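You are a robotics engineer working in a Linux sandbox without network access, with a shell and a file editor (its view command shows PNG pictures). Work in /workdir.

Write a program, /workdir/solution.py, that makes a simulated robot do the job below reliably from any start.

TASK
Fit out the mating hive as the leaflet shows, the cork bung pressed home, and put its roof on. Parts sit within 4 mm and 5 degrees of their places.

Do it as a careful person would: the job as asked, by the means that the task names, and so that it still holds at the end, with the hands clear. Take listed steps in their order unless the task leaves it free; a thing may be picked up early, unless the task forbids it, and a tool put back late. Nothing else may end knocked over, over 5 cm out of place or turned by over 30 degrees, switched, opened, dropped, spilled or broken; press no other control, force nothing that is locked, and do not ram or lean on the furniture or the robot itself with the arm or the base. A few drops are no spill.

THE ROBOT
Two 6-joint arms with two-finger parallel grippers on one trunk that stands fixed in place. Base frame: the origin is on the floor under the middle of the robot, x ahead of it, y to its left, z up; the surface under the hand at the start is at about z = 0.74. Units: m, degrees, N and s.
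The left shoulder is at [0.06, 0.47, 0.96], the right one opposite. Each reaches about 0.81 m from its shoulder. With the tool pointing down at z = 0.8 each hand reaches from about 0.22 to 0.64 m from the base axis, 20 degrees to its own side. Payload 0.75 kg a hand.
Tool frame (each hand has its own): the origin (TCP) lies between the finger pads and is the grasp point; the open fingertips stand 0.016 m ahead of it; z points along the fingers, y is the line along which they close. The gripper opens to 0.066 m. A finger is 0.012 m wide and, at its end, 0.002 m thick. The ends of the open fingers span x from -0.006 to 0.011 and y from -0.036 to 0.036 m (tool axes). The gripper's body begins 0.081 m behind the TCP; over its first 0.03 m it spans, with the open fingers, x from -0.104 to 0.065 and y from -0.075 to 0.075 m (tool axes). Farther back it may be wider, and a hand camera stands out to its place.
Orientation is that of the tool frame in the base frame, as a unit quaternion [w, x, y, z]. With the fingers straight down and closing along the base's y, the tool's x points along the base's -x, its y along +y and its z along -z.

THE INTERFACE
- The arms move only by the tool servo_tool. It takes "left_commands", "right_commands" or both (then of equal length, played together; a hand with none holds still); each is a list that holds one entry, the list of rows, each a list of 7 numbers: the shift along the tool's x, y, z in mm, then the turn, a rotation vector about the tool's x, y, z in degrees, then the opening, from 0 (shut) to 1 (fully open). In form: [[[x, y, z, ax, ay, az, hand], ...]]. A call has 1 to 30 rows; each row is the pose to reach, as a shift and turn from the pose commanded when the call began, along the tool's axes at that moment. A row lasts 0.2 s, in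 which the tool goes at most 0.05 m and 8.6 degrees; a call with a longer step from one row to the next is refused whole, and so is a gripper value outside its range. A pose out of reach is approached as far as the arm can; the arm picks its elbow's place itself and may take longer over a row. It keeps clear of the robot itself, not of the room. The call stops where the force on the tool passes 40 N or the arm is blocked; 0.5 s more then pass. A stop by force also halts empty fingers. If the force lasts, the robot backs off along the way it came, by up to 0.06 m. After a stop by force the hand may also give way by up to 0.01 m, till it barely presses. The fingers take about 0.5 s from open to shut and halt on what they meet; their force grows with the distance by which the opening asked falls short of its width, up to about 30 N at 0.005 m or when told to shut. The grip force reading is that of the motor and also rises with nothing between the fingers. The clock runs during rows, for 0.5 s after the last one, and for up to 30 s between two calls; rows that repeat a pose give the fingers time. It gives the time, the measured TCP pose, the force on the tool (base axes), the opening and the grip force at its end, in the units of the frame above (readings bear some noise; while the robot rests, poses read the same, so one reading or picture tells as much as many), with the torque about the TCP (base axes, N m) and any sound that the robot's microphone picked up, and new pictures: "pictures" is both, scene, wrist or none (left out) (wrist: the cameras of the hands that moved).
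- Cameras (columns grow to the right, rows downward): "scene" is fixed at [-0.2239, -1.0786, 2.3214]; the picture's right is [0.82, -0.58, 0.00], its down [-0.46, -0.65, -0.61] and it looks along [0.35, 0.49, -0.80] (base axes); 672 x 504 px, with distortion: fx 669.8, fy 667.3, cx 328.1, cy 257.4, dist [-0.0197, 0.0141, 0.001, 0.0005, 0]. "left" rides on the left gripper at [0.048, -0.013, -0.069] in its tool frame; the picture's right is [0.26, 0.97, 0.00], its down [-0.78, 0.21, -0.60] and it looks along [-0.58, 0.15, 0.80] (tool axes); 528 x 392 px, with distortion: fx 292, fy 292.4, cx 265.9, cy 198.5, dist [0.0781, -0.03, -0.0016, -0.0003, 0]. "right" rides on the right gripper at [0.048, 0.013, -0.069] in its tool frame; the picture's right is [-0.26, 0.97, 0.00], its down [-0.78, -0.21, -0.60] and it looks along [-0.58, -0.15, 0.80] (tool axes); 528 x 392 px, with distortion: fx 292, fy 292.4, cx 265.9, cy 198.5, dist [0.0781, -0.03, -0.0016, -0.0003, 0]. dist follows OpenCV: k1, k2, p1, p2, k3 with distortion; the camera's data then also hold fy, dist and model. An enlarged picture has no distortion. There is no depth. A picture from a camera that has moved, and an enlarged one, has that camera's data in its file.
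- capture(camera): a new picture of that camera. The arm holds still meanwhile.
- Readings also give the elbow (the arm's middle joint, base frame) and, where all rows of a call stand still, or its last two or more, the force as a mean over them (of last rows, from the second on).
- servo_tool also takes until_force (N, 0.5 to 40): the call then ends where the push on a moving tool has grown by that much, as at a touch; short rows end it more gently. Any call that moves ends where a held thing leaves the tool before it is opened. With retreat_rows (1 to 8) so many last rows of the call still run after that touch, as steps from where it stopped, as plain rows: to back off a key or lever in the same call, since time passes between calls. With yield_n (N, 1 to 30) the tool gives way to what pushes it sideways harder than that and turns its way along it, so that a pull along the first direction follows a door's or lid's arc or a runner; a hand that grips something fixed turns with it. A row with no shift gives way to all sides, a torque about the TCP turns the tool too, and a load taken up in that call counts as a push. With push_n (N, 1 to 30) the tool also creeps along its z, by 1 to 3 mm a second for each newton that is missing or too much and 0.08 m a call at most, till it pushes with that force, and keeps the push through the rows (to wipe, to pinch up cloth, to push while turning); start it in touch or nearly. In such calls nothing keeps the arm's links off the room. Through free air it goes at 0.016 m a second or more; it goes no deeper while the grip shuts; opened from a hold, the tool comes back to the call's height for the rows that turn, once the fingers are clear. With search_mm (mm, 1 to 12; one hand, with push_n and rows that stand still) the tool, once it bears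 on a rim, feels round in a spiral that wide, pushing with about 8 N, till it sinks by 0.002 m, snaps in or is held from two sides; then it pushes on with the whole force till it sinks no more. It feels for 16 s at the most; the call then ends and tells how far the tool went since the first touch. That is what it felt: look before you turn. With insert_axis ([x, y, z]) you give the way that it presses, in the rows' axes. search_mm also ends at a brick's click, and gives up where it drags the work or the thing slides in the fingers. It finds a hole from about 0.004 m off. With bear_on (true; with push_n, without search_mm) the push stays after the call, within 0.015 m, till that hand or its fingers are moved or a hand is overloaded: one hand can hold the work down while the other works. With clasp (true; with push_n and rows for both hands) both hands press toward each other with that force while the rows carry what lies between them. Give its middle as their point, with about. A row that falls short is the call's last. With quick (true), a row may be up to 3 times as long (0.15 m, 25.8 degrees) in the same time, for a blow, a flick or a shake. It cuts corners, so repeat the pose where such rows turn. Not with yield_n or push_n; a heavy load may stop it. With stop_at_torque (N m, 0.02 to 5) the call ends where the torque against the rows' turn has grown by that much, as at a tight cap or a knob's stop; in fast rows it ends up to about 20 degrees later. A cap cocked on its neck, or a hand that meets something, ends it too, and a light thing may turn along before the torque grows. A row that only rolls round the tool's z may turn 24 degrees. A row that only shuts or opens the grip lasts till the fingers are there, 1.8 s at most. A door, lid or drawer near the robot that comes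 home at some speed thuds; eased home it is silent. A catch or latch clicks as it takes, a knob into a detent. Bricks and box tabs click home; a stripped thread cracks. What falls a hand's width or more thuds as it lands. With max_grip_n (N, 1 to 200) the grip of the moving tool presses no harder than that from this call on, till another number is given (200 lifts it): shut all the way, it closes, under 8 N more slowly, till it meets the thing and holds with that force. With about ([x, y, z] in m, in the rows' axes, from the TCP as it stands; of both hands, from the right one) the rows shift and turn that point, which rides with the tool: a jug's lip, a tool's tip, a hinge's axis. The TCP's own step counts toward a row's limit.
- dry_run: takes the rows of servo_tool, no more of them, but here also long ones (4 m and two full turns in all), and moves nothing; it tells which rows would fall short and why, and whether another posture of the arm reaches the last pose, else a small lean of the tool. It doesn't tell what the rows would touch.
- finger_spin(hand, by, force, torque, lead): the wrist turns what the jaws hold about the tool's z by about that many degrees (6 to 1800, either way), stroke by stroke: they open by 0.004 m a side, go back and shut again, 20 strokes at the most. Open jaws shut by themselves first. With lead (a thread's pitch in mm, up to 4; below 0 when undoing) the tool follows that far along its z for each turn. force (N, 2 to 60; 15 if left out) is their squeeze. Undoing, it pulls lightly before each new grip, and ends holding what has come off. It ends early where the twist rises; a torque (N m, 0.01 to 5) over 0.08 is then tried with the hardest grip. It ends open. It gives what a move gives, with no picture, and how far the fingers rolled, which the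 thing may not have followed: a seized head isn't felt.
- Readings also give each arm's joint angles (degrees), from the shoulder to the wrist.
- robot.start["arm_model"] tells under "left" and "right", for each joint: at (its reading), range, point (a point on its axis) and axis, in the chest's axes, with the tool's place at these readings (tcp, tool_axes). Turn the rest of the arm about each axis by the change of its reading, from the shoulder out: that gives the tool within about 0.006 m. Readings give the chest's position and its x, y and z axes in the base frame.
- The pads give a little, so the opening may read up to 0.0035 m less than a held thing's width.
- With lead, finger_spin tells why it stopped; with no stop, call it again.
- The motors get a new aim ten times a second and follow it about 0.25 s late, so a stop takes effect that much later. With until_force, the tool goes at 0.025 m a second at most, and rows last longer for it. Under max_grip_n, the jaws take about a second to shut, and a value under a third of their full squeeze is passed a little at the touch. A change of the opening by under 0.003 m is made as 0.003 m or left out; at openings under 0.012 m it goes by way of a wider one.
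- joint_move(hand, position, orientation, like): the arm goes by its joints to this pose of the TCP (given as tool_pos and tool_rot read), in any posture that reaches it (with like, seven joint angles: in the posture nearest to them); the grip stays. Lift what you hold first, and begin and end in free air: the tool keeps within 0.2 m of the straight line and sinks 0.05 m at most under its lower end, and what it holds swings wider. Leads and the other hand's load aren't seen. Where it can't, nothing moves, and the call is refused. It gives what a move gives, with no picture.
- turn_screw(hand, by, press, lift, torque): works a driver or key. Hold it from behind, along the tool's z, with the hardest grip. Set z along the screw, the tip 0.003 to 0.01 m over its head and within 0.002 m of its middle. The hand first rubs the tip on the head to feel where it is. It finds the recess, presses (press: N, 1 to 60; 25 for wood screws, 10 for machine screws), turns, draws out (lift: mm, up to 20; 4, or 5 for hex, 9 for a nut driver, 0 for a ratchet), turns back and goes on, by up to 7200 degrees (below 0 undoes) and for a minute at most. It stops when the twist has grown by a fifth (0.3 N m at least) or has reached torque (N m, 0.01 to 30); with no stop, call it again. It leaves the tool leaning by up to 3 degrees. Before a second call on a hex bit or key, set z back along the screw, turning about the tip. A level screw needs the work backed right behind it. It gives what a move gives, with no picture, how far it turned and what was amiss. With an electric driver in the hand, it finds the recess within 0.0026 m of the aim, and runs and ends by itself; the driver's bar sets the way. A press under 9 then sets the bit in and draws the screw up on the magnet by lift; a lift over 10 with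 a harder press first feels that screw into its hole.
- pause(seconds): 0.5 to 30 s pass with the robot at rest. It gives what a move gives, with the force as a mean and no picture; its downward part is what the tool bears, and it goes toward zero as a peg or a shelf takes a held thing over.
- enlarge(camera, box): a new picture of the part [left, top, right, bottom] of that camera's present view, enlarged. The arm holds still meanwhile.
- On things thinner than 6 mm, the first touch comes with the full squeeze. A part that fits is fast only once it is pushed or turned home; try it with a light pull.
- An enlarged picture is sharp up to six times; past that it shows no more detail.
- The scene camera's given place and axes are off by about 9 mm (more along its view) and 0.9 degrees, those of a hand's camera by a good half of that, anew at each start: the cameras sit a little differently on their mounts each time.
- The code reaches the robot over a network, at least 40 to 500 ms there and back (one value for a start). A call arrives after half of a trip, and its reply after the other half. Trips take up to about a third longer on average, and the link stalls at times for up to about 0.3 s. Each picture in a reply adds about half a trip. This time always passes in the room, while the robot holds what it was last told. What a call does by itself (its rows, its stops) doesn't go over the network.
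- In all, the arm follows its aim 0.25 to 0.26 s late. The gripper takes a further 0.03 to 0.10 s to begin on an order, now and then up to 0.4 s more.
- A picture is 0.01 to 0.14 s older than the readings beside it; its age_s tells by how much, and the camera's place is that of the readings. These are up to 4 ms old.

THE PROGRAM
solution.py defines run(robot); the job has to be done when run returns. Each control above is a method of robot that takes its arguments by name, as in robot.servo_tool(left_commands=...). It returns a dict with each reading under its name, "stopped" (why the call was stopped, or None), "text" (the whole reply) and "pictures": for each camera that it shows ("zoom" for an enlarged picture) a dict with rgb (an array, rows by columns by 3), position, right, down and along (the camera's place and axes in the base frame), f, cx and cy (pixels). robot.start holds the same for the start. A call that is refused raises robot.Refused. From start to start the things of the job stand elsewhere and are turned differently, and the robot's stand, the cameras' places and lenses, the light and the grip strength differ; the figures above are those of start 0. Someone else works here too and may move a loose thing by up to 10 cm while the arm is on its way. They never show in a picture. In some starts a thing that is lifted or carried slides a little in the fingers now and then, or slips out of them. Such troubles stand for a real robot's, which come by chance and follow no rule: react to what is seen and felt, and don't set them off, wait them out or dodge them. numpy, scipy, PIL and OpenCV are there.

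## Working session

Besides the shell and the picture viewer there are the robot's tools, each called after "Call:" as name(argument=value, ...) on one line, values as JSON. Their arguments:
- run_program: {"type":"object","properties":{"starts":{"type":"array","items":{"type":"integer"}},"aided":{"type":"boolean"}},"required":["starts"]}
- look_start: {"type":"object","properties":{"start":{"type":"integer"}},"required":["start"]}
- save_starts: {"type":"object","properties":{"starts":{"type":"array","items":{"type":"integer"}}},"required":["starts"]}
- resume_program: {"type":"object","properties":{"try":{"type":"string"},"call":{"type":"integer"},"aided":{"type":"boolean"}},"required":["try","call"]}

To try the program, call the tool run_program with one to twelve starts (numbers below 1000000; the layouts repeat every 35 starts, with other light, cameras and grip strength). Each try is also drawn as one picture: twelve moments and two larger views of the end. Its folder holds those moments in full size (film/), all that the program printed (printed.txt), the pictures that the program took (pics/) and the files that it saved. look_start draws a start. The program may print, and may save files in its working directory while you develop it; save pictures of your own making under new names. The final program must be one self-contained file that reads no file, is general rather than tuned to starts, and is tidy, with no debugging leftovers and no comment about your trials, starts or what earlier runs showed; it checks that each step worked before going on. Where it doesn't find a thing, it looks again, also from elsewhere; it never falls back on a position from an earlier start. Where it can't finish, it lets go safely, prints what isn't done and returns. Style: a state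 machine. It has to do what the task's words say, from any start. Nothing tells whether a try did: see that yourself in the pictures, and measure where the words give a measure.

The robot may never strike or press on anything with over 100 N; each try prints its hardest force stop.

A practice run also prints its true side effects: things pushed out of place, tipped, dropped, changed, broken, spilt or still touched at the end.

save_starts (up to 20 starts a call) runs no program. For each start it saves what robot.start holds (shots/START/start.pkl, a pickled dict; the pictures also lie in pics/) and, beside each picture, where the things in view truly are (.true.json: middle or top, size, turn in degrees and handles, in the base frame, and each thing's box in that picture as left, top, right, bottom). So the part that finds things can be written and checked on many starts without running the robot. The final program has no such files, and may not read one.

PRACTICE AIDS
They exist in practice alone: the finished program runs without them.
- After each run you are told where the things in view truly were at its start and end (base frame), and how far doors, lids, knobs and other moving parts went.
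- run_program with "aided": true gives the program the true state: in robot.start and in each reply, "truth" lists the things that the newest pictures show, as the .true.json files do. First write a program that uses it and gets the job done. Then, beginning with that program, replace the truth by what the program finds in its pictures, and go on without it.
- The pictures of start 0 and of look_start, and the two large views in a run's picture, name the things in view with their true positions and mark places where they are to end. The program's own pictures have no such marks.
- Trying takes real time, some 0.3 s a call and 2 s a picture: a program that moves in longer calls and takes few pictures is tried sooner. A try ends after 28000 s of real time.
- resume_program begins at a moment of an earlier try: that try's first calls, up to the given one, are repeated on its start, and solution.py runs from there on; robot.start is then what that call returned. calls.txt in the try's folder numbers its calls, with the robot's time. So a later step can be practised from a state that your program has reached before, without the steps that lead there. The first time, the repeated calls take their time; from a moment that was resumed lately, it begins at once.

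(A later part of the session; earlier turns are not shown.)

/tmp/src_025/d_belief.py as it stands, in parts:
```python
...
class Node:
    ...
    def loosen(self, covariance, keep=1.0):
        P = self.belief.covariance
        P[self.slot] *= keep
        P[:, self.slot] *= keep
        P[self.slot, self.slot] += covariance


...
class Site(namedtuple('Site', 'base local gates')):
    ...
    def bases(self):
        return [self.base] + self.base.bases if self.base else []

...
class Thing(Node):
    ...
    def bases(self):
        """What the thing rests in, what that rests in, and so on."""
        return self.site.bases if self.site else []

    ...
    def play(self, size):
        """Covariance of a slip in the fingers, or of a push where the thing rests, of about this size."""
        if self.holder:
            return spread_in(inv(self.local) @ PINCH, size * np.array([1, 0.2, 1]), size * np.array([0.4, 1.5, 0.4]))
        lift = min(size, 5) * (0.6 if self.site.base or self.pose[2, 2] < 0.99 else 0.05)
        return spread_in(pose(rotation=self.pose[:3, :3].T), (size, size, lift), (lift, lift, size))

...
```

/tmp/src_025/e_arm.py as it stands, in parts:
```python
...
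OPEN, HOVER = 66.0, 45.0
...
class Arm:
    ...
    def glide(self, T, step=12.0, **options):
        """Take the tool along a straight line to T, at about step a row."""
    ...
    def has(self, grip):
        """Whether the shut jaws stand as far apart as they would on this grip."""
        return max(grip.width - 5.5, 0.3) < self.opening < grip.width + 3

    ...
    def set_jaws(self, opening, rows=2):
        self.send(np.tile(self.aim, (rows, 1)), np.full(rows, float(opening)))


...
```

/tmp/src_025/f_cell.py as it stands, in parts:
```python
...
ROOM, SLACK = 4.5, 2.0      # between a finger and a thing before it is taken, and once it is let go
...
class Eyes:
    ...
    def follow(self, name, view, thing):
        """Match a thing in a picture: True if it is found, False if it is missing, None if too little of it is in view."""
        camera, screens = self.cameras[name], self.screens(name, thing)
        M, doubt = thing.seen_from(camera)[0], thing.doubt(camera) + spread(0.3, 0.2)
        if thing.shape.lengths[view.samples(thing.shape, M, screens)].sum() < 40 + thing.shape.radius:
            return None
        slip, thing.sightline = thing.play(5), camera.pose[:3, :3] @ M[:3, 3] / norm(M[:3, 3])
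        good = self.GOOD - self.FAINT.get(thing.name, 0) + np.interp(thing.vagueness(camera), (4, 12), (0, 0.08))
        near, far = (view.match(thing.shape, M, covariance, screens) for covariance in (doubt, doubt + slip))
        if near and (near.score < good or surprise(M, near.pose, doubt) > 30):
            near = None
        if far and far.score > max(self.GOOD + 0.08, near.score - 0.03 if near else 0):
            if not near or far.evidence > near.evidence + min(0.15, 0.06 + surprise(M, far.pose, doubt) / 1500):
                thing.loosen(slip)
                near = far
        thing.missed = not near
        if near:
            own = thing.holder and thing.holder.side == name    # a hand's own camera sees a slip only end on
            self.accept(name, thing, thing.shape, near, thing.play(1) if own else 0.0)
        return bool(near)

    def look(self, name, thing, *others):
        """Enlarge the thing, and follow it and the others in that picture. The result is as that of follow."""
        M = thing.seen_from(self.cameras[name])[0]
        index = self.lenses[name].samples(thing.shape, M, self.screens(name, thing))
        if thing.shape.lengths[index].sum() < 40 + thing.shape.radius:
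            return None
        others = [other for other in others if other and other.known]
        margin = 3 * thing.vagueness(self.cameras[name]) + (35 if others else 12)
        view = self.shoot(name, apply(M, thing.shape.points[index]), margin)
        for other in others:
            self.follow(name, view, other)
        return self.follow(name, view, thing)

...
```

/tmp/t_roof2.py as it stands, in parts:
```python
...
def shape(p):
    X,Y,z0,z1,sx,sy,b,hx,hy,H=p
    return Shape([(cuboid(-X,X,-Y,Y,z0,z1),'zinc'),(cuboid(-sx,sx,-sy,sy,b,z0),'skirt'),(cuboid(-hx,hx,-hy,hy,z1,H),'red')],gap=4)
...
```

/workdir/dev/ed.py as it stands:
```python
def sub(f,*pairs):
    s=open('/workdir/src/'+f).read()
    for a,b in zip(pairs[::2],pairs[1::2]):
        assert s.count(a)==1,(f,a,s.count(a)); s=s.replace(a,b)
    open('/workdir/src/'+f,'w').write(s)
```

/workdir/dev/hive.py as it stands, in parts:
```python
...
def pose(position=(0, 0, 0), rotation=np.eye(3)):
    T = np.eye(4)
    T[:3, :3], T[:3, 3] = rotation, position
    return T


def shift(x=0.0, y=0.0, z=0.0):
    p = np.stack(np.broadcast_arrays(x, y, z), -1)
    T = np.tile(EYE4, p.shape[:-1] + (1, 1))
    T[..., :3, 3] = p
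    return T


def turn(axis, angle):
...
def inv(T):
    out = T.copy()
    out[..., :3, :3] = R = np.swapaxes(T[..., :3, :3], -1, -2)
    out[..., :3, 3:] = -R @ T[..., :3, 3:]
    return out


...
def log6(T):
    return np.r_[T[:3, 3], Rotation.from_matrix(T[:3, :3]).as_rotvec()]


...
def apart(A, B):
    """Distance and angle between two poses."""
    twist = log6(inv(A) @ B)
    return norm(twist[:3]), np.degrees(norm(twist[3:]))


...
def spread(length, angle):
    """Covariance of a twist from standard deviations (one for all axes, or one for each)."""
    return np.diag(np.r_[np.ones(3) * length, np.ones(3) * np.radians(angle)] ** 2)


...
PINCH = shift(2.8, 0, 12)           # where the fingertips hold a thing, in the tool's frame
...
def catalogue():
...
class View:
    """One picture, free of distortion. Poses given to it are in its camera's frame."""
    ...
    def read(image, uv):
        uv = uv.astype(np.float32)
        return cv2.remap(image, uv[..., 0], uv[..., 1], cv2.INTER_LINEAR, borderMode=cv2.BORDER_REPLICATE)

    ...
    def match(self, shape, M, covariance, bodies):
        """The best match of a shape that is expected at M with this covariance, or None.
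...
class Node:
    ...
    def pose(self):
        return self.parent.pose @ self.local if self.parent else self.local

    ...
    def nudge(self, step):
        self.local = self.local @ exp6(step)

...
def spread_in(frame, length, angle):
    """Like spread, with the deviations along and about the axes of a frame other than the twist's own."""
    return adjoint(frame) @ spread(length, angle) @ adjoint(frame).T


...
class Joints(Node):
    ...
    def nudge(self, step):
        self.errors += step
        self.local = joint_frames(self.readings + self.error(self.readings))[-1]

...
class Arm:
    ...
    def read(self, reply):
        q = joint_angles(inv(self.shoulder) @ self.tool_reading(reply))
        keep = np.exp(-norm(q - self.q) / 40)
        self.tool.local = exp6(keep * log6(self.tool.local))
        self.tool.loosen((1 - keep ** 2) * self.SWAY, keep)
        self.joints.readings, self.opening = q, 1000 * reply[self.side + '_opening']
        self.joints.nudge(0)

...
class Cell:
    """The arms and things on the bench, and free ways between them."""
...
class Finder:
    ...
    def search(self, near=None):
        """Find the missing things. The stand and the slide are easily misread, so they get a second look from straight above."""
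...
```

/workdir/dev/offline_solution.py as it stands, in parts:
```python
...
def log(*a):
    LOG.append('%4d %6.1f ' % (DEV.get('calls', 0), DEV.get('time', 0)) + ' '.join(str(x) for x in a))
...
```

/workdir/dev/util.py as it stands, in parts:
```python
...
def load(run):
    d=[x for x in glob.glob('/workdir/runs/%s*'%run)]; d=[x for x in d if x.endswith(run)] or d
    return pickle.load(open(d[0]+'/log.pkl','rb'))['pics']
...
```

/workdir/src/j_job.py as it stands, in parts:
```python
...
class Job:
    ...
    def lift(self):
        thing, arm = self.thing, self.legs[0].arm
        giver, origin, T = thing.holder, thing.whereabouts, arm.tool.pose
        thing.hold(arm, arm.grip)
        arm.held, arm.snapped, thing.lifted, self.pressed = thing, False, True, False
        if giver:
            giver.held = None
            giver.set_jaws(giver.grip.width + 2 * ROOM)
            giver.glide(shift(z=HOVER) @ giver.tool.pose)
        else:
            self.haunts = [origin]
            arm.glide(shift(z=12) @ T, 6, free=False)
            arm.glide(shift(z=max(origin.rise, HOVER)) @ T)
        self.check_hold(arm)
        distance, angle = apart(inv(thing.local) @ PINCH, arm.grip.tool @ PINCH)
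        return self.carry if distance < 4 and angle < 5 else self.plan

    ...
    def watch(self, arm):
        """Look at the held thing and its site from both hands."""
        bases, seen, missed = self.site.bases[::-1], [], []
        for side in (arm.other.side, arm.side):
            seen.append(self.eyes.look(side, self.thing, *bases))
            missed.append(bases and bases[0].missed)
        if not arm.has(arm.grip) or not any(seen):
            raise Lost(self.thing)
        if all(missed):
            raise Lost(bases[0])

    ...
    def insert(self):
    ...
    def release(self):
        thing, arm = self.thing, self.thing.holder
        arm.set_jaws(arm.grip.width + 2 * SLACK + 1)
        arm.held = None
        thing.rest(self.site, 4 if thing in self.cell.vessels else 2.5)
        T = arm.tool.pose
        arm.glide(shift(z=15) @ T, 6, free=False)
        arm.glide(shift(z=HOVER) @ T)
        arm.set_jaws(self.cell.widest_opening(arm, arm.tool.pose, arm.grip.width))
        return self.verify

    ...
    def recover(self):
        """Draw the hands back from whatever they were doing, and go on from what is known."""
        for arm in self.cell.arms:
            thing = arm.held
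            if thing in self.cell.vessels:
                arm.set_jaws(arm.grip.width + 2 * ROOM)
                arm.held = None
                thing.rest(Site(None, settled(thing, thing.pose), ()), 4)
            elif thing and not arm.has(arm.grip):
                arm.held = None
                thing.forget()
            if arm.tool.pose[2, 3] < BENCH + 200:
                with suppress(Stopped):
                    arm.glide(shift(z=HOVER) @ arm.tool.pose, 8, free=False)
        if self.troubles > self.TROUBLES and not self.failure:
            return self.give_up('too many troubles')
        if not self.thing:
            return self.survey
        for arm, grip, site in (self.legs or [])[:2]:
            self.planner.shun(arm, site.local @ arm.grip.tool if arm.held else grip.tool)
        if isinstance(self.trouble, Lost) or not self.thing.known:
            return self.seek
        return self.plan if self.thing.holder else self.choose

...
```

```bash
cd /workdir; grep -v "swing" runs/026_start249/log.txt | awk '$1>=255 && $1<=345' | cut -c1-170 | grep -v "settle" | head -90; echo; grep -v "settle" runs/026_start250/log.txt | awk '$1>=77 && $1<=125' | cut -c1-150 | head -50
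```

```text
 255  618.4     jaws right 0 -> 14.8 force 32.0 
 256  619.8     jaws left 20 -> 21.0 force 0.0 
 259  623.3   pic 81 right frame True 0.56/2 0.55/2 len 433 moved [-0.4  0.1  1.3  0.1 -0.   0.4] vs truth [ -1.8 -13.5 -15.5] tilt 23/2
 259  623.3   in hand [ 0.6 -0.2 -1.   0.1  0.1 -0.3] 
 259  623.3 == carry frame 
 261  631.2 == insert frame 
 264  634.0   pic 82 left box True 0.61/1 0.61/0 len 1720 moved [ 0.7 -0.3  0.2  0.  -0.  -0. ] vs truth [0.2 0.2 0.1] tilt 0/0
 264  634.0   pic 82 left frame False 0.10/4 0.23/11 len 1040 moved [0. 0. 0. 0. 0. 0.] vs truth [ -0.6 -15.7 -17.9] tilt 27/0
 265  634.0   pic 83 right box True 0.65/2 0.65/1 len 2346 moved [ 0.9 -0.8 -0.6 -0.1 -0.   0.1] vs truth [0.2 0.2 0.1] tilt 0/0
 265  634.0   pic 83 right frame True 0.44/0 0.49/4 len 425 moved [0.1 0.2 0.1 0.4 0.1 0.1] vs truth [ -1.4 -14.5 -17.2] tilt 27/0
 269  643.0   lower 100.5 height 100.4 at [  0.5   0.1 100.3   0.1  -0.2   0.1] 
 271  644.3   pic 84 left box True 0.55/2 0.55/1 len 1735 moved [-0.2  0.1 -0.2  0.   0.   0. ] vs truth [0.2 0.2 0.1] tilt 0/0
 271  644.3   pic 84 left frame False 0.10/3 0.47/11 len 1124 moved [0. 0. 0. 0. 0. 0.] vs truth [ -0.9 -15.4 -16.2] tilt 26/0
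 272  644.3   pic 85 right box True 0.67/6 0.67/4 len 2257 moved [ 0.3  0.2  0.6  0.1 -0.  -0. ] vs truth [0.2 0.2 0.1] tilt 0/0
 272  644.3   pic 85 right frame True 0.43/1 0.51/5 len 430 moved [ 0.  -0.3 -0.  -0.6  0.  -0. ] vs truth [ -1.2 -15.3 -16.8] tilt 26/1
 275  654.0   lower 24.5 height 41.4 at [ 4.3  0.4 39.8  1.2 -1.4 -0.1] 
 275  654.0   gate 107.5 False height 41.4 at [ 4.3  0.4 39.8  1.2 -1.4 -0.1] (4.8s)
 279  659.4   pic 86 left box True 0.24/4 0.60/5 len 1585 moved [-2.2  9.9 -0.2  0.   0.  -3.4] vs truth [ 0.2  0.1 -0. ] tilt 0/0
 279  659.4   pic 86 left frame False 0.15/13 0.11/3 len 1059 moved [0. 0. 0. 0. 0. 0.] vs truth [ -1.2 -20.9 -33.8] tilt 47/0
 280  659.4   pic 87 right box True 0.63/1 0.63/1 len 2319 moved [-0.4 -0.3 -0.3 -0.1  0.   0. ] vs truth [ 0.1 -0.1 -0.1] tilt 0/0
 280  659.4   pic 87 right frame False 0.38/8 0.42/2 len 430 moved [0. 0. 0. 0. 0. 0.] vs truth [ -1.  -21.1 -33.5] tilt 47/1
 280  659.4 == recover frame Lost(frame)
 281  664.8 == seek frame 
 284  669.5   pic 88 left frame False 0.21/2 0.21/1 len 1115 moved [0. 0. 0. 0. 0. 0.] vs truth [ -0.9 -21.7 -33.5] tilt 47/1
 284  669.5 PLAN frame 4.0 R24>box 
 284  669.5 == carry frame 
 287  685.7 == insert frame 
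 290  688.5   pic 89 left box True 0.59/1 0.59/0 len 2098 moved [ 0.6 -0.2  0.2  0.  -0.2 -0.1] vs truth [ 0.1 -0.1 -0.1] tilt 0/0
 290  688.5   pic 89 left frame False 0.11/5 0.11/5 len 1130 moved [0. 0. 0. 0. 0. 0.] vs truth [ -1.8 -21.9 -33.8] tilt 46/0
 291  688.5   pic 90 right box True 0.61/0 0.61/0 len 2326 moved [ 0.6  0.4  0.9  0.  -0.   0. ] vs truth [ 0.1 -0.1 -0.1] tilt 0/0
 291  688.5   pic 90 right frame False 0.35/2 0.44/1 len 430 moved [0. 0. 0. 0. 0. 0.] vs truth [ -2.3 -21.2 -33.7] tilt 46/0
 291  688.5 == recover frame Lost(frame)
 291  688.5 == seek frame 
 294  696.8   pic 91 left frame False 0.15/5 0.14/8 len 1113 moved [0. 0. 0. 0. 0. 0.] vs truth [ -2.6 -21.9 -34.1] tilt 46/0
 294  696.8 PLAN frame 8.0 R24>box 
 294  696.8 == carry frame 
 296  703.7 == insert frame 
 299  706.6   pic 92 left box True 0.63/0 0.63/0 len 2813 moved [ 0.1 -0.1 -0.5 -0.  -0.   0.1] vs truth [ 0.1 -0.1 -0.1] tilt 0/0
 299  706.6   pic 92 left frame False 0.19/5 0.18/6 len 1152 moved [0. 0. 0. 0. 0. 0.] vs truth [ -3.  -21.7 -34.3] tilt 46/0
 300  706.6   pic 93 right box True 0.61/0 0.61/0 len 2347 moved [-0.2 -0.  -0.1 -0.   0.   0.1] vs truth [ 0.1 -0.1 -0.1] tilt 0/0
 300  706.6   pic 93 right frame False 0.35/1 0.37/4 len 430 moved [0. 0. 0. 0. 0. 0.] vs truth [ -2.8 -21.7 -33.2] tilt 46/0
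 300  706.6 == recover frame Lost(frame)
 300  706.6 == seek frame 
 303  714.1   pic 94 left frame False 0.17/3 0.17/2 len 1120 moved [0. 0. 0. 0. 0. 0.] vs truth [ -2.8 -21.9 -34.3] tilt 46/0
 303  714.1 PLAN frame 8.2 R24>air L35>box 
 303  714.1 == carry frame 
 307  727.0   pic 95 right frame False 0.47/2 0.46/2 len 430 moved [0. 0. 0. 0. 0. 0.] vs truth [ -2.5 -21.2 -35.8] tilt 46/0
 307  727.0 == recover frame Lost(frame)
 307  727.0 == seek frame 
 311  736.8   pic 96 left frame False 0.07/13 0.09/12 len 1116 moved [0. 0. 0. 0. 0. 0.] vs truth [ -2.4 -21.7 -35.8] tilt 46/0
 311  736.8 PLAN frame 8.2 R24>air L35>box 
 311  736.8 == carry frame 
 314  742.5   pic 97 right frame True 0.52/1 0.52/2 len 545 moved [ 0.4 -4.8 11.5  0.6 -2.1 -1.1] vs truth [ -0.6 -25.9 -23.9] tilt 46/2
 314  742.5   in hand [  0.8   0.1 -13.4  -2.2   0.5  -0.2] 
 314  742.5 == reach frame 
 318  755.7   pic 98 left frame False 0.45/6 0.44/5 len 528 moved [0. 0. 0. 0. 0. 0.] vs truth [ -0.4 -26.1 -24.4] tilt 46/2
 318  755.7 == recover frame Lost(frame)
 318  755.7 == seek frame 
 321  762.9   pic 99 left frame True 0.67/6 0.55/7 len 915 moved [ 2.1  4.   1.3 17.7  1.8 -0.6] vs truth [-1.6 -2.8 -0.2] tilt 19/18
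 321  762.9 PLAN frame 12.0 R6>box 
 321  762.9 == carry frame 
 323  770.4 == insert frame 
 326  773.2   pic 100 left box True 0.63/1 0.63/0 len 2328 moved [-1.2 -2.5  1.9 -0.1  0.1 -0.1] vs truth [ 0.1 -0.1 -0.1] tilt 0/0
 326  773.2   pic 100 left frame True 0.65/2 0.65/0 len 1136 moved [-0.1 -0.5 -1.4  0.1  0.4  0.5] vs truth [ 0.2 -0.3 -1.2] tilt 1/0
 327  773.2   pic 101 right box True 0.73/3 0.73/2 len 2149 moved [-0.7  3.  -2.9  0.2  0.3 -0.2] vs truth [ 0.1 -0.1 -0.1] tilt 0/0
 327  773.2   pic 101 right frame True 0.76/2 0.74/0 len 387 moved [-0.7  0.   0.   0.  -0.2  0.1] vs truth [-0.2  0.7 -0.1] tilt 1/0
 336  787.8   pic 102 left box True 0.63/1 0.63/1 len 2226 moved [ 0.  -0.1  0.2  0.  -0.   0. ] vs truth [ 0.1 -0.1 -0.1] tilt 0/0
 336  787.8   pic 102 left frame True 0.64/1 0.64/0 len 1125 moved [ 0.2 -0.1  0.1 -0.   0.1 -0. ] vs truth [-0.7 -0.3 -1.1] tilt 0/0
 337  787.8   pic 103 right box True 0.72/8 0.72/4 len 2172 moved [ 0.  -0.8 -0.6 -0.1  0.1 -0.1] vs truth [ 0.2 -0.1 -0.1] tilt 0/0
 337  787.8   pic 103 right frame True 0.75/2 0.74/0 len 364 moved [-0.2  0.   0.  -0.  -0.1  0. ] vs truth [-0.9 -0.1 -0.9] tilt 0/0
 342  797.8   lower 100.5 height 102.7 at [  1.   -0.3 102.5   0.2  -0.3  -0.1] 
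 344  799.0   pic 104 left box True 0.64/1 0.64/1 len 2277 moved [ 0.   0.1  0.1  0.  -0.   0. ] vs truth [ 0.2 -0.1 -0.1] tilt 0/0
 344  799.0   pic 104 left frame True 0.64/1 0.64/0 len 1138 moved [ 0.1 -0.  -0.6 -0.   0.1  0.1] vs truth [-0.2  0.3 -1.2] tilt 0/0
 345  799.0   pic 105 right box True 0.72/3 0.72/1 len 2085 moved [ 0.3 -0.3  0.1 -0.   0.  -0. ] vs truth [ 0.2 -0.1 -0.1] tilt 0/0
 345  799.0   pic 105 right frame True 0.74/1 0.74/0 len 364 moved [-0.2  0.   0.  -0.  -0.1  0. ] vs truth [-0.6  0.4 -0.1] tilt 0/0

  77  221.6   pic 33 right try excluder 0.76 0.65 [ 470.4 -646.4  747.1]
  77  221.6 FOUND excluder [ 455.  -594.4  752.4] vs truth [ 5.4 -2.4  2.2] tilt 86/85
  77  221.6 look_down [ 451.4 -613.4  440.     0.     0. ] missing [] (2.5s)
  77  221.6 PLAN excluder 30.8 R90>air L45>air R24>box (8.6s)
  77  221.6 PLAN excluder 30.8 R90>air L45>air R24>box (8.2s)
  77  221.6 == reach excluder 
  79  248.9     swing right off [ 0.  -0.4  0.2 -0.2 -0.1  0.3] 
  81  250.1   pic 34 right excluder True 0.68/5 0.70/2 len 507 moved [ 1.7 -0.1 -0.2 -0.   0.6  0.3] vs truth [ 5.3 -2.5  1.5] tilt 86/85
  81  250.1 == grasp excluder 
  84  253.8   pic 35 right excluder True 0.70/3 0.70/0 len 452 moved [ 0.6 -0.1 -0.1 -0.   0.3 -0. ] vs truth [ 5.3 -2.4  1.3] tilt 86/85
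  91  264.2     jaws right 0 -> 11.2 force 31.0 
  95  269.0   pic 36 right excluder True 0.68/3 0.67/1 len 294 moved [ 1.  -0.8 -0.2 -0.1  0.6 -0.5] vs truth [ 5.7 -2.5 -0.1] tilt 86/86
  95  269.0   in hand [-0.7 -0.1  0.9  0.6 -0.4 -0.1] 
  95  269.0 == carry excluder 
  96  275.9     swing left off [ 0.4  0.7 -0.3  0.2  0.3  0.4] 
  96  275.9 == recover excluder Stuck('no free way for the right arm')
  97  278.4 PLAN excluder 16.1 R91>air L35>air R35>box (7.3s)
  97  278.4 == carry excluder 
  97  278.4 == recover excluder Stuck('no free way for the right arm')
  98  288.3 PLAN excluder 16.1 R91>air L35>air R35>box (7.1s)
  98  288.3 == carry excluder 
  98  288.3 == recover excluder Stuck('no free way for the right arm')
  99  297.9 PLAN excluder 16.3 R91>air L45>air R24>box (7.1s)
  99  297.9 == carry excluder 
  99  297.9 == recover excluder Stuck('no free way for the right arm')
  99  297.9 PLAN excluder 16.9 R91>air L24>air R35>box (7.1s)
  99  297.9 == carry excluder 
 101  320.1     swing right off [ 0.1 -0.1 -0.1 -0.2  0.1  0.2] 
 103  321.3   pic 37 right excluder True 0.66/2 0.69/1 len 309 moved [ 0.9 -0.2 -0.3  0.1  0.  -0.3] vs truth [4.  0.6 0.3] tilt 1/0
 103  321.3   in hand [-0.8 -0.3  1.8  0.5 -0.8  0.1] 
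 103  321.3 == reach excluder 
 104  327.0     swing left off [-0.3  0.3 -0.4  0.5  0.1  0.1] 
 106  328.2   pic 38 left excluder True 0.66/3 0.60/2 len 279 moved [-1.8 -0.7 -0.3 -0.  -0.2  2. ] vs truth [5.2 0.3 0.7] tilt 1/0
 106  328.2 == grasp excluder 
 109  331.9   pic 39 left excluder True 0.73/1 0.60/4 len 254 moved [-0.   0.1 -0.8  0.  -0.  -0. ] vs truth [ 4.9  0.6 -0.2] tilt 1/0
 112  336.9     jaws left 0 -> 15.2 force 30.4 
 113  338.0     jaws right 20 -> 20.1 force 0.1 
 116  341.2   pic 40 left excluder True 0.34/5 0.69/4 len 126 moved [ 1.9  0.3  4.8 11.4 -0.1 -2.4] vs truth [ 5.   3.2 -6.9] tilt 19/12
 116  341.2   in hand [ 1.4  0.9  0.7 -1.1 11.4  2.1] 
 116  341.2 PLAN excluder 10.7 L13>air R45>box 
 116  341.2 == carry excluder 
 117  349.4     swing right off [-5.1 -0.3  1.5  3.3  1.2 -4.4] 
 118  351.4     swing left off [ 0.1 -0.1  0.4 -0.4 -0.1 -0.1] 
 120  352.6   pic 41 left excluder True 0.68/3 0.65/0 len 189 moved [ 0.3  0.1  1.   2.3  0.  -0.3] vs truth [ 7.   5.  -7.1] tilt 11/2
 120  352.6   in hand [ 1.7  1.   0.8 -1.2 13.7  2.3] 
 120  352.6 == reach excluder 
 122  362.2     swing right off [-0.   0.4 -0.6 -0.   0.1  0.1] 
 124  363.3   pic 42 right excluder True 0.67/3 0.66/1 len 317 moved [ 0.  -1.   0.4  0.7 -0.   1. ] vs truth [ 7.1  5.6 -6.6] tilt 11/3
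 124  363.3 == grasp excluder 
```

```bash
cd /workdir; cat > dev/t_miss.py <<'E'
import glob,re,sys
tot=0
for f in sorted(glob.glob('/workdir/runs/01[589]_*/log.txt')+glob.glob('/workdir/runs/02[1456]_*/log.txt')):
    state=thing=None; prev=None
    for l in open(f):
        m=re.search(r'== (\w+) ([a-z ]*[a-z])?',l)
        if m: state,thing=m.group(1),m.group(2)
        m=re.search(r'pic (\d+) (left|right) ([a-z ]+) (True|False|None) (.*?) len (\d+) moved \[(.*?)\] ?(.*)',l)
        if m and state=='insert' and m.group(3)==thing:
            tot+=1
            if m.group(4)=='False': print(f.split('/')[-2],m.group(1),m.group(2),thing,m.group(5),m.group(6),m.group(8)[9:])
print(tot)
E
python3 dev/t_miss.py | cut -c1-120
```

```text
015_start72 28 left feeder 0.47/31 0.48/20 993 [19.4 -2.5 -0.4] tilt 1/0
015_start72 30 left feeder 0.37/12 0.50/25 996 [21.3  1.2 -0.2] tilt 1/0
015_start76 31 left feeder 0.14/10 0.12/3 944 [-5.6 12.6 -1.3] tilt 0/0
015_start76 33 left feeder 0.14/2 0.13/2 882 [-4.  15.4 -0.2] tilt 0/0
015_start76 42 left float 0.23/11 0.26/7 385 [-5.   8.2  0.7] tilt 1/0
015_start76 44 left float 0.21/11 0.26/5 390 [-5.   8.8  0.6] tilt 1/1
015_start76 46 left float 0.04/1 0.26/10 313 [-4.9  9.3  0.7] tilt 0/0
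015_start76 53 left float 0.21/5 0.28/10 385 [-6.7 10.1 -0.6] tilt 1/0
015_start76 55 left float 0.22/4 0.27/9 385 [-6.5 10.3 -0.2] tilt 0/1
015_start76 57 left float 0.22/4 0.28/10 385 [-6.2  9.9 -0.5] tilt 0/0
015_start76 59 left float 0.17/5 0.21/3 306 [-6.4 10.1 -0.2] tilt 0/0
019_start178 157 left cork 0.31/1 0.22/0 65 [ 0.4 -2.2 -2.1] tilt 0/2
025_start125 227 left cork 0.21/1 0.28/3 73 
026_start249 82 left frame 0.10/4 0.23/11 1040 [ -0.6 -15.7 -17.9] tilt 27/0
026_start249 84 left frame 0.10/3 0.47/11 1124 [ -0.9 -15.4 -16.2] tilt 26/0
026_start249 86 left frame 0.15/13 0.11/3 1059 [ -1.2 -20.9 -33.8] tilt 47/0
026_start249 87 right frame 0.38/8 0.42/2 430 [ -1.  -21.1 -33.5] tilt 47/1
026_start249 89 left frame 0.11/5 0.11/5 1130 [ -1.8 -21.9 -33.8] tilt 46/0
026_start249 90 right frame 0.35/2 0.44/1 430 [ -2.3 -21.2 -33.7] tilt 46/0
026_start249 92 left frame 0.19/5 0.18/6 1152 [ -3.  -21.7 -34.3] tilt 46/0
026_start249 93 right frame 0.35/1 0.37/4 430 [ -2.8 -21.7 -33.2] tilt 46/0
5912
```

```bash
cd /workdir; python3 build.py; grep -n "def spread" -A6 src/d_belief.py | head -12; cat > dev/t_swing.py <<'E'
import pickle,types,time
from hive import *
np.set_printoptions(precision=1,suppress=True)
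P=pickle.load(open('/workdir/runs/026_start249/log.pkl','rb'))['pics']
cell=Cell(types.SimpleNamespace(start=pickle.load(open('/workdir/shots/4/start.pkl','rb')))); K=catalogue()
for k in (82,84,86,88,89,91,94,96,99,100):
    p=P[k]; f=[f for f in p['fits'] if f['name']=='frame'][0]
    view=View(np.ascontiguousarray(cv2.imdecode(p['jpg'],1)[...,::-1]),p['focal'],p['centre']); C=f['C']; M=f['before']
    for arm,(q,o,T) in zip(cell.arms,f['arms']): arm.joints.readings=q; arm.opening=o; arm.joints.nudge(0); arm.tool.local=inv(arm.flange.pose)@T
    bodies=[(K[n].shape,T) for n,T in f['others']]+[b for a in cell.arms for b in a.bodies(fingers_only=a.side==f['camera'])]
    screens=[(s,inv(C)@T) for s,T in bodies]; pinch=inv(C@M)@cell.arms[1].tool.pose@PINCH; out=[]
    for L,A in (((6,1.2,6),(2.4,9,2.4)),((6,1.2,6),(2.4,20,2.4)),((3,1,3),(2,22,2)),((14,2.8,14),(5.6,21,5.6))):
        t=time.time(); m=view.match(K['frame'].shape,M,spread(2,1)+spread_in(pinch,np.array(L),np.array(A)),screens)
        out.append('%.2f %s'%(m.score,np.degrees(log6(inv(M)@m.pose)[3:])))
    print(k,*out,sep=' | ')
E
cd dev; python3 t_swing.py
```

```text
79:def spread_in(frame, length, angle):
80-    """Like spread, with the deviations along and about the axes of a frame other than the twist's own."""
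81-    return adjoint(frame) @ spread(length, angle) @ adjoint(frame).T
82-
83-
84-class Site(namedtuple('Site', 'base local gates')):
85-    """A place for a thing, in another thing or else in the base frame.
82 | 0.20 [18.   1.5 -0.2] | 0.25 [26.6  4.4 -0.4] | 0.18 [19.8  1.3 -0.9] | 0.42 [27.2 -4.7 -1.8]
84 | 0.39 [24.6  2.9  1.4] | 0.62 [26.4  1.2 -1.3] | 0.25 [22.1  1.   1.6] | 0.47 [26.2 -3.5 -2.5]
86 | 0.11 [ 8.4  0.1 -1.7] | 0.10 [ 0.9  1.8 -1.4] | 0.07 [23.6 -0.4 -2. ] | 0.11 [10.4 -0.4 -2.4]
88 | 0.22 [3.8 0.3 2.7] | 0.21 [5.3 0.8 3.4] | 0.21 [5.4 1.2 3.3] | 0.23 [ 4.9 -7.5  3.3]
89 | 0.11 [14.2 -0.3  1.2] | 0.10 [18.   0.3  1.5] | 0.09 [21.1 -0.7  0.7] | 0.14 [ 5.4 -6.3  5.5]
91 | 0.17 [0.9 0.6 1.1] | 0.18 [1.5 0.5 2.1] | 0.15 [4.4 1.3 1.6] | 0.08 [-7.4 -2.1 -3.8]
94 | 0.18 [-0.3  0.9 -0.9] | 0.18 [-0.2  0.9 -0.8] | 0.16 [7.7 1.  1.8] | 0.18 [-4.3  4.5 -7.1]
96 | 0.10 [-4.5  0.1  1.6] | 0.11 [-4.8 -0.5  1.2] | 0.10 [-4.9  0.3  0.7] | 0.07 [-12.6  -5.9   2.7]
99 | 0.65 [17.8  1.7 -0.2] | 0.33 [23.7  2.9 -1.6] | 0.31 [25.4  0.7 -2.5] | 0.36 [22.9 -6.7  5.5]
100 | 0.61 [0.2 0.4 0.7] | 0.61 [0.2 0.4 0.7] | 0.61 [0.2 0.4 0.8] | 0.61 [0.2 0.4 0.8]
```

```bash
cd /workdir/dev; python3 - <<'E'
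s=open('t_swing.py').read()
a=s.index("    for L,A in"); b=s.index("    print(k")
s=s[:a]+"""    t=time.time()
    for L,A,step in (((4,.8,4),(1.6,6,1.6),12),((6,1.2,6),(2.4,9,2.4),15)):
        ms=[view.match(K['frame'].shape,M@pinch@turn('y',a)@inv(pinch),spread(2,1)+spread_in(pinch,np.array(L),np.array(A)),screens) for a in range(-60,61,step)]
        ms=sorted(filter(None,ms),key=lambda m:-m.score)
        out+=['%.2f %s'%(m.score,np.degrees(log6(inv(M)@m.pose)[3:])) for m in ms[:2]]
    out.append('%.0fs'%(time.time()-t))
"""+s[b:]
open('t_swing.py','w').write(s)
E
python3 t_swing.py
```

```text
82 | 0.61 [27.2  1.5 -1.6] | 0.60 [27.2  1.5 -1.5] | 0.61 [27.2  1.5 -1.6] | 0.61 [27.2  1.5 -1.6] | 4s
84 | 0.62 [26.2  0.8 -1.5] | 0.62 [26.4  1.1 -1.3] | 0.62 [26.4  1.2 -1.3] | 0.62 [26.4  1.2 -1.3] | 5s
86 | 0.64 [47.1  3.7 -1.4] | 0.64 [47.2  3.8 -1.3] | 0.64 [47.2  3.9 -1.3] | 0.64 [47.2  3.9 -1.3] | 5s
88 | 0.64 [46.5  0.6 -0.6] | 0.63 [46.4  0.6 -0.7] | 0.63 [46.4  0.6 -0.8] | 0.63 [46.4  0.6 -0.7] | 4s
89 | 0.63 [46.4  1.5 -1.5] | 0.63 [46.4  1.4 -1.4] | 0.64 [46.4  1.5 -1.5] | 0.63 [46.4  1.5 -1.5] | 4s
91 | 0.65 [46.3  0.2 -0.9] | 0.65 [46.3  0.2 -0.9] | 0.65 [46.3  0.3 -0.9] | 0.65 [46.3  0.3 -0.9] | 4s
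94 | 0.66 [46.2  0.4 -1.1] | 0.66 [46.2  0.4 -1.1] | 0.66 [46.2  0.4 -1.1] | 0.66 [46.2  0.5 -1.1] | 5s
96 | 0.69 [46.6 -0.2  0.5] | 0.69 [46.6 -0.2  0.5] | 0.69 [46.6 -0.2  0.5] | 0.69 [46.6 -0.2  0.5] | 4s
99 | 0.65 [17.8  1.8 -0.4] | 0.64 [17.8  1.6 -0.1] | 0.65 [17.7  2.  -0.7] | 0.65 [17.7  2.  -0.7] | 4s
100 | 0.62 [0.2 0.4 0.7] | 0.61 [0.1 0.4 0.7] | 0.61 [0.2 0.4 0.7] | 0.61 [0.2 0.4 0.7] | 5s
```

```bash
cd /workdir; grep -v "swing\|settle" runs/026_start250/log.txt | awk '$1>=296 && $1<=324' | cut -c1-160; grep -v "swing\|settle" runs/026_start269/log.txt | awk '$1>=197 && $1<=216' | cut -c1-160;  grep -h "pic.* \(frame\|excluder\) " runs/026_start2{45,49,50,69}/log.txt | grep "False" | cut -c1-100 | head -20
```

```text
 296  771.3     jaws left 0 -> 0.0 force 21.0 
 296  771.3 DROP frame from [385.6 395.4 837.1] 110.0
 296  771.3 == recover frame Stopped('forced drop')
 297  773.8 == seek frame 
 301  785.0   pic 102 right stand True 0.54/2 0.54/1 len 1970 moved [ 0.2  3.2  2.4  0.4  0.2 -0.4] vs truth [3.6 1.2 0.2] tilt 0/0
 301  785.0   pic 102 right frame True 0.14/8 0.52/32 len 1162 moved [-26.5   4.9  10.1  -0.5   5.6   0.1] vs truth [ 10.2 -16.8   9.6] tilt 0/6
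 301  785.0 PLAN frame 10.8 L35>air R35>box (6.0s)
 301  785.0 PLAN frame 10.8 L35>air R35>box (6.3s)
 301  785.0 == reach frame 
 304  806.1   pic 103 left stand True 0.57/1 0.57/0 len 1923 moved [-0.  -0.1  0.5 -0.2 -0.   0.1] vs truth [3.7 1.2 0.2] tilt 0/0
 304  806.1   pic 103 left frame False 0.08/8 0.36/2 len 777 moved [0. 0. 0. 0. 0. 0.] vs truth [ 10.2 -16.8   9.6] tilt 0/6
 304  806.1 == recover frame Lost(frame)
 306  812.5 == seek frame 
 309  816.0   pic 104 right stand True 0.52/0 0.52/0 len 1923 moved [ 0.3  0.3  0.   0.   0.  -0. ] vs truth [3.7 1.2 0.2] tilt 0/0
 309  816.0   pic 104 right frame True 0.14/8 0.52/32 len 1162 moved [-25.5   4.4  10.6  -0.2   5.8  -0.2] vs truth [ 10.  -17.6  10.1] tilt 0/6
 309  816.0 PLAN frame 10.2 L45>air R24>box (6.3s)
 309  816.0 PLAN frame 10.2 L45>air R24>box (5.9s)
 309  816.0 == reach frame 
 312  832.9   pic 105 left stand True 0.55/1 0.55/0 len 2029 moved [ 0.4  0.3 -0.3  0.1 -0.1  0. ] vs truth [3.7 1.1 0.2] tilt 0/0
 312  832.9   pic 105 left frame False 0.05/9 0.36/3 len 934 moved [0. 0. 0. 0. 0. 0.] vs truth [ 10.1 -17.6  10.1] tilt 0/6
 312  832.9 == recover frame Lost(frame)
 314  839.4 == seek frame 
 317  842.8   pic 106 right stand True 0.52/0 0.52/0 len 1951 moved [ 0.1 -0.2 -0.2  0.  -0.   0. ] vs truth [3.7 1.1 0.2] tilt 0/0
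 317  842.8   pic 106 right frame False 0.14/7 0.44/26 len 1195 moved [0. 0. 0. 0. 0. 0.] vs truth [ 10.3 -48.4  -0.9] tilt 0/0
 320  849.1   pic 107 left stand True 0.62/0 0.62/0 len 3076 moved [ 1.5 -1.6 -0.  -0.  -0.1 -0.1] vs truth [3.7 1.1 0.2] tilt 0/0
 324  861.3   pic 108 left box True 0.61/3 0.61/1 len 2568 moved [-0.4  2.2 -0.4  0.1 -0.1  0.1] vs truth [ 6.2 -1.9  0.2] tilt 0/0
 324  861.3   pic 108 left stand True 0.56/16 0.56/3 len 2922 moved [ 1.3  1.7  1.   0.2  0.  -0.2] vs truth [3.7 1.2 0.3] tilt 0/0
 324  861.3   pic 108 left crown board True 0.65/24 0.66/1 len 1038 moved [ 2.6  0.1  0.2  0.1 -0.2  0.2] vs truth [ 4.   0.4 -0.1] tilt 0/0
 324  861.3 look_down [505.9  91.1 440.    0.    0. ] missing [frame] 
 197  461.5     jaws left 0 -> 0.0 force 26.3 
 197  461.5 DROP frame from [342.5 400.8 839. ] 105.81899870892892
 197  461.5 == recover frame Stopped('forced drop')
 199  466.7 == seek frame 
 202  471.6   pic 65 right stand True 0.62/1 0.62/1 len 2068 moved [-1.5 -2.5 -0.4 -0.1  0.2  0.1] vs truth [-2.6  0.3  0.3] tilt 0/0
 202  471.6   pic 65 right frame True 0.17/6 0.58/31 len 1171 moved [-24.9  -2.6  11.    0.    6.4  -0.3] vs truth [  0.5 -19.2  10.5] tilt 0/6
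 202  471.6 PLAN frame 8.9 L0>stand R45>box (8.1s)
 202  471.6 PLAN frame 8.9 L0>stand R45>box (7.4s)
 202  471.6 == reach frame 
 207  502.6   pic 66 left stand True 0.58/0 0.57/0 len 1173 moved [ 0.3 -0.5  0.  -0.1 -0.1 -0.1] vs truth [-2.6  0.3  0.3] tilt 0/0
 207  502.6   pic 66 left frame False 0.08/10 0.33/3 len 644 moved [0. 0. 0. 0. 0. 0.] vs truth [  0.5 -19.2  10.5] tilt 0/6
 207  502.6 == recover frame Lost(frame)
 209  508.9 == seek frame 
 212  512.4   pic 67 right stand True 0.61/0 0.61/0 len 1999 moved [-0.4  0.2  0.4  0.   0.1  0. ] vs truth [-2.6  0.3  0.3] tilt 0/0
 212  512.4   pic 67 right frame False 0.17/6 0.46/24 len 1193 moved [0. 0. 0. 0. 0. 0.] vs truth [ 10.7 -48.   -0.6] tilt 0/1
 215  518.2   pic 68 left stand True 0.61/0 0.61/0 len 2786 moved [-0.2  0.6 -0.1 -0.  -0.   0. ] vs truth [-2.6  0.3  0.3] tilt 0/0
  71  208.8   pic 31 left excluder False 0.13/7 0.20/21 len 545 moved [0. 0. 0. 0. 0. 0.] vs truth [
 178  430.8   pic 59 left frame False 0.03/2 0.01/1 len 706 moved [0. 0. 0. 0. 0. 0.] vs truth [  8.
 102  296.3   pic 41 left excluder False 0.17/3 0.23/9 len 593 moved [0. 0. 0. 0. 0. 0.] vs truth [ 
 219  535.0   pic 71 right frame False 0.20/8 0.30/20 len 1193 moved [0. 0. 0. 0. 0. 0.] vs truth [ 
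 264  634.0   pic 82 left frame False 0.10/4 0.23/11 len 1040 moved [0. 0. 0. 0. 0. 0.] vs truth [ -
 271  644.3   pic 84 left frame False 0.10/3 0.47/11 len 1124 moved [0. 0. 0. 0. 0. 0.] vs truth [ -
 279  659.4   pic 86 left frame False 0.15/13 0.11/3 len 1059 moved [0. 0. 0. 0. 0. 0.] vs truth [ -
 280  659.4   pic 87 right frame False 0.38/8 0.42/2 len 430 moved [0. 0. 0. 0. 0. 0.] vs truth [ -1
 284  669.5   pic 88 left frame False 0.21/2 0.21/1 len 1115 moved [0. 0. 0. 0. 0. 0.] vs truth [ -0
 290  688.5   pic 89 left frame False 0.11/5 0.11/5 len 1130 moved [0. 0. 0. 0. 0. 0.] vs truth [ -1
 291  688.5   pic 90 right frame False 0.35/2 0.44/1 len 430 moved [0. 0. 0. 0. 0. 0.] vs truth [ -2
 294  696.8   pic 91 left frame False 0.15/5 0.14/8 len 1113 moved [0. 0. 0. 0. 0. 0.] vs truth [ -2
 299  706.6   pic 92 left frame False 0.19/5 0.18/6 len 1152 moved [0. 0. 0. 0. 0. 0.] vs truth [ -3
 300  706.6   pic 93 right frame False 0.35/1 0.37/4 len 430 moved [0. 0. 0. 0. 0. 0.] vs truth [ -2
 303  714.1   pic 94 left frame False 0.17/3 0.17/2 len 1120 moved [0. 0. 0. 0. 0. 0.] vs truth [ -2
 307  727.0   pic 95 right frame False 0.47/2 0.46/2 len 430 moved [0. 0. 0. 0. 0. 0.] vs truth [ -2
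 311  736.8   pic 96 left frame False 0.07/13 0.09/12 len 1116 moved [0. 0. 0. 0. 0. 0.] vs truth [ 
 318  755.7   pic 98 left frame False 0.45/6 0.44/5 len 528 moved [0. 0. 0. 0. 0. 0.] vs truth [ -0.
  68  201.0   pic 30 right excluder False 0.22/9 0.27/8 len 643 moved [0. 0. 0. 0. 0. 0.] vs truth [
 304  806.1   pic 103 left frame False 0.08/8 0.36/2 len 777 moved [0. 0. 0. 0. 0. 0.] vs truth [ 10
```

```bash
cd /workdir; python3 - <<'E'
import sys; sys.path.insert(0,'/workdir/dev')
from ed import sub
sub('f_cell.py',
"""        thing.missed = not near
        if near:
""","""        if not near and thing.holder and thing.shape.radius > 45:
            near = self.swung(view, thing, M, doubt + slip, screens)
        thing.missed = not near
        if near:
""",
'''    def look(self, name, thing, *others):
''','''    def swung(self, view, thing, M, covariance, screens):
        """The match of a held thing that has swung far about the line of closing, or None."""
        pinch = inv(thing.local) @ PINCH
        swings = pinch @ turn('y', np.arange(-60, 61, 15)) @ inv(pinch)
        matches = [(view.match(thing.shape, M @ swing, covariance, screens), swing) for swing in swings]
        match, swing = max(matches, key=lambda each: each[0].score if each[0] else 0)
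        if not match or match.score < self.GOOD + 0.13:
            return None
        thing.local = thing.local @ swing
        thing.loosen(thing.play(5))
        return match

    def look(self, name, thing, *others):
''')
sub('j_job.py',
"""            giver.set_jaws(giver.grip.width + 2 * ROOM)
            giver.glide(shift(z=HOVER) @ giver.tool.pose)
""","""            giver.unhand(ROOM)
            giver.glide(shift(z=HOVER) @ giver.tool.pose)
""",
"""        if giver:
            giver.held = None
""","""        if giver:
""",
"""        arm.set_jaws(arm.grip.width + 2 * SLACK + 1)
        arm.held = None
""","""        arm.unhand(SLACK + 0.5)
""",
"""                arm.set_jaws(arm.grip.width + 2 * ROOM)
                arm.held = None
""","""                arm.unhand(ROOM)
""",
"""                    arm.set_jaws(arm.grip.width + 2 * ROOM)
                    arm.glide(shift(z=HOVER)""","""                    arm.unhand(ROOM)
                    arm.glide(shift(z=HOVER)""",
"""        bases, seen, missed = self.site.bases[::-1], [], []
""","""        bases, seen, missed, before = self.site.bases[::-1], [], [], self.thing.local
""",
"""        if not arm.has(arm.grip) or not any(seen):
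""","""        if not arm.has(arm.grip) or not any(seen) or apart(before, self.thing.local)[1] > 14:
""")
E
sed -n 215,321p src/e_arm.py; sed -n 1,76p src/d_belief.py | grep -n "def nudge" -A8
```

```text
                self.wider[j] = np.clip(self.wider[j] + gain[1] * miss[j], -0.12, 0.4)
                P -= np.outer(gain, h @ P)

    def lose_aim(self):
        """The robot has changed the aim by itself, to about where the arm is."""
        self.aim = self.q + self.play(self.q)[0]
        self.play_doubt[:, 0, 0] += 0.5

    def send(self, aims, jaws, **options):
        """Play the aims as rows, in as few calls as they fit."""
        poses = joint_frames(np.vstack([self.aim, aims]))[-1]
        first = 0
        while first < len(aims):
            twists = np.array([log6(inv(poses[first]) @ T) for T in poses[first + 1:first + 31]])
            count = int(np.cumprod(norm(twists[:, 3:], axis=1) < 2.9).sum())
            rows = np.c_[twists[:count, :3], np.degrees(twists[:count, 3:]), np.clip(jaws[first:first + count] / OPEN, 0, 1)]
            reply = self.robot.servo_tool(**{self.side + '_commands': [rows.tolist()]}, **options)
            first += count
            self.aim, self.jaws, self.creeping = np.array(aims[first - 1]), jaws[first - 1], True
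            self.snapped |= 'snap' in reply['text']
            for arm in (self, self.other):
                arm.read(reply)
            if reply['stopped']:
                self.lose_aim()
                raise Stopped(reply['stopped'])

    def drive(self, path, jaws=None, free=True, hold=1):
        """Lead the readings through the path, one row for each of its points. The jaws narrow early and widen late."""
        start = q = self.q
        aim, aims, way = self.aim, [], np.zeros(6)
        for goal in path:
            middle, half = self.play(goal)
            step = np.sign(goal - q) * (np.abs(goal - q) > 0.06)
            if not aims:
                aim = q + middle + np.where(step != 0, step * half, np.clip(aim - q - middle, -half, half))
                aims.append(aim)
            aim = np.where(step != 0, goal + middle + step * half, aim)
            q, way = np.where(step != 0, goal, q), np.where(step != 0, step, way)
            aims.append(aim)
        aims = subdivided(np.vstack([self.aim, aims, [aim] * hold]), 46, 8)
        jaws = self.jaws if jaws is None else jaws
        self.send(aims, np.where(2 * np.arange(1, len(aims) + 1) < len(aims), min(jaws, self.jaws), jaws))
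        if free:
            self.learn(self.q - q, way, norm(q - start))

    def swing(self, waypoints, jaws=None):
        """Go through joint-space waypoints, starting and ending gently."""
        fine = subdivided(np.vstack([self.q, waypoints]), 4, 1)
        fine = np.vstack([self.q, fine])
        effort = np.r_[0, np.cumsum(row_shares(fine, *((26, 6) if self.held else (36, 7.2))))]
        count = int(effort[-1] + 2.5)
        speed = np.minimum(1, np.minimum(np.arange(count) + 0.8, np.arange(count)[::-1] + 0.4) / 2)
        marks = effort[-1] * np.cumsum(speed) / speed.sum()
        self.drive(np.stack([np.interp(marks, effort, angle) for angle in fine.T], 1), jaws)

    def glide(self, T, step=12.0, **options):
        """Take the tool along a straight line to T, at about step a row."""
        length, angle = apart(self.tool.pose, T)
        count = int(max(length / step, angle / 4) + 1.5)
        shares = np.linspace(0, 1, count + 1)[1:]
        path = self.solve(between(self.tool.pose, T, shares + 0.15 * np.sin(np.pi * shares) * shares))
        if (path[:, 2] < BEND + 8).any():
            raise Stopped('out of reach')
        self.drive(path, **options)

    def miss(self, T):
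        """How far the held thing, or else the fingertips, are at worst from where the pose T would have them."""
        points = apply(self.held.local, self.held.shape.corners) if self.held else cuboid(-15, 15, -15, 15, -15, 15)
        return norm((apply(self.tool.pose, points) - apply(T, points)) * (1, 1, 0.5), axis=1).max()

    def settle(self, T, tolerance=0.7, tries=6):
        """Nudge the tool until it is at T; the tolerance grows with each try."""
        for k in range(tries):
            if self.miss(T) < tolerance + 0.08 * k:
                return
            self.glide(T)

    def has(self, grip):
        """Whether the shut jaws stand as far apart as they would on this grip."""
        return max(grip.width - 5.5, 0.3) < self.opening < grip.width + 3

    def push(self, force):
        """Push straight down with this force."""
        axis = -self.tool.pose[2, :3]
        self.send(np.tile(self.aim, (15, 1)), np.full(15, self.jaws), push_n=force, insert_axis=axis.tolist())
        self.lose_aim()

    def set_jaws(self, opening, rows=2):
        self.send(np.tile(self.aim, (rows, 1)), np.full(rows, float(opening)))


def row_shares(path, length, angle):
    """How many rows of this length or angle each step of a joint-space path needs."""
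    tools = joint_frames(path)[-1]
    steps = inv(tools[:-1]) @ tools[1:]
    turned = np.degrees(np.arccos(np.clip((np.trace(steps, axis1=1, axis2=2) - 2) / 2, -1, 1)))
    return np.max([norm(steps[:, :3, 3], axis=1) / length, turned / angle, np.abs(np.diff(path, axis=0)).max(1) / (1.3 * angle)], 0)


def subdivided(path, length, angle):
    """The path, less its first point, with steps no larger than this length and angle at the tool."""
    return np.vstack([np.linspace(a, b, int(n) + 2)[1:] for a, b, n in zip(path, path[1:], row_shares(path, length, angle))])


def camera_reading(picture):
    axes = np.c_[picture['right'], picture['down'], picture['along']]
    return pose(1000 * np.array(picture['position']), Rotation.from_matrix(axes).as_matrix())
50:    def nudge(self, step):
51-        self.local = self.local @ exp6(step)
52-
53-    def jacobian(self):
54-        J = adjoint(inv(self.local)) @ self.parent.jacobian() if self.parent else np.zeros((6, Belief.SIZE))
55-        J[:, self.slot] += self.sensitivity()
56-        return J
57-
58-    def seen_from(self, other):
```

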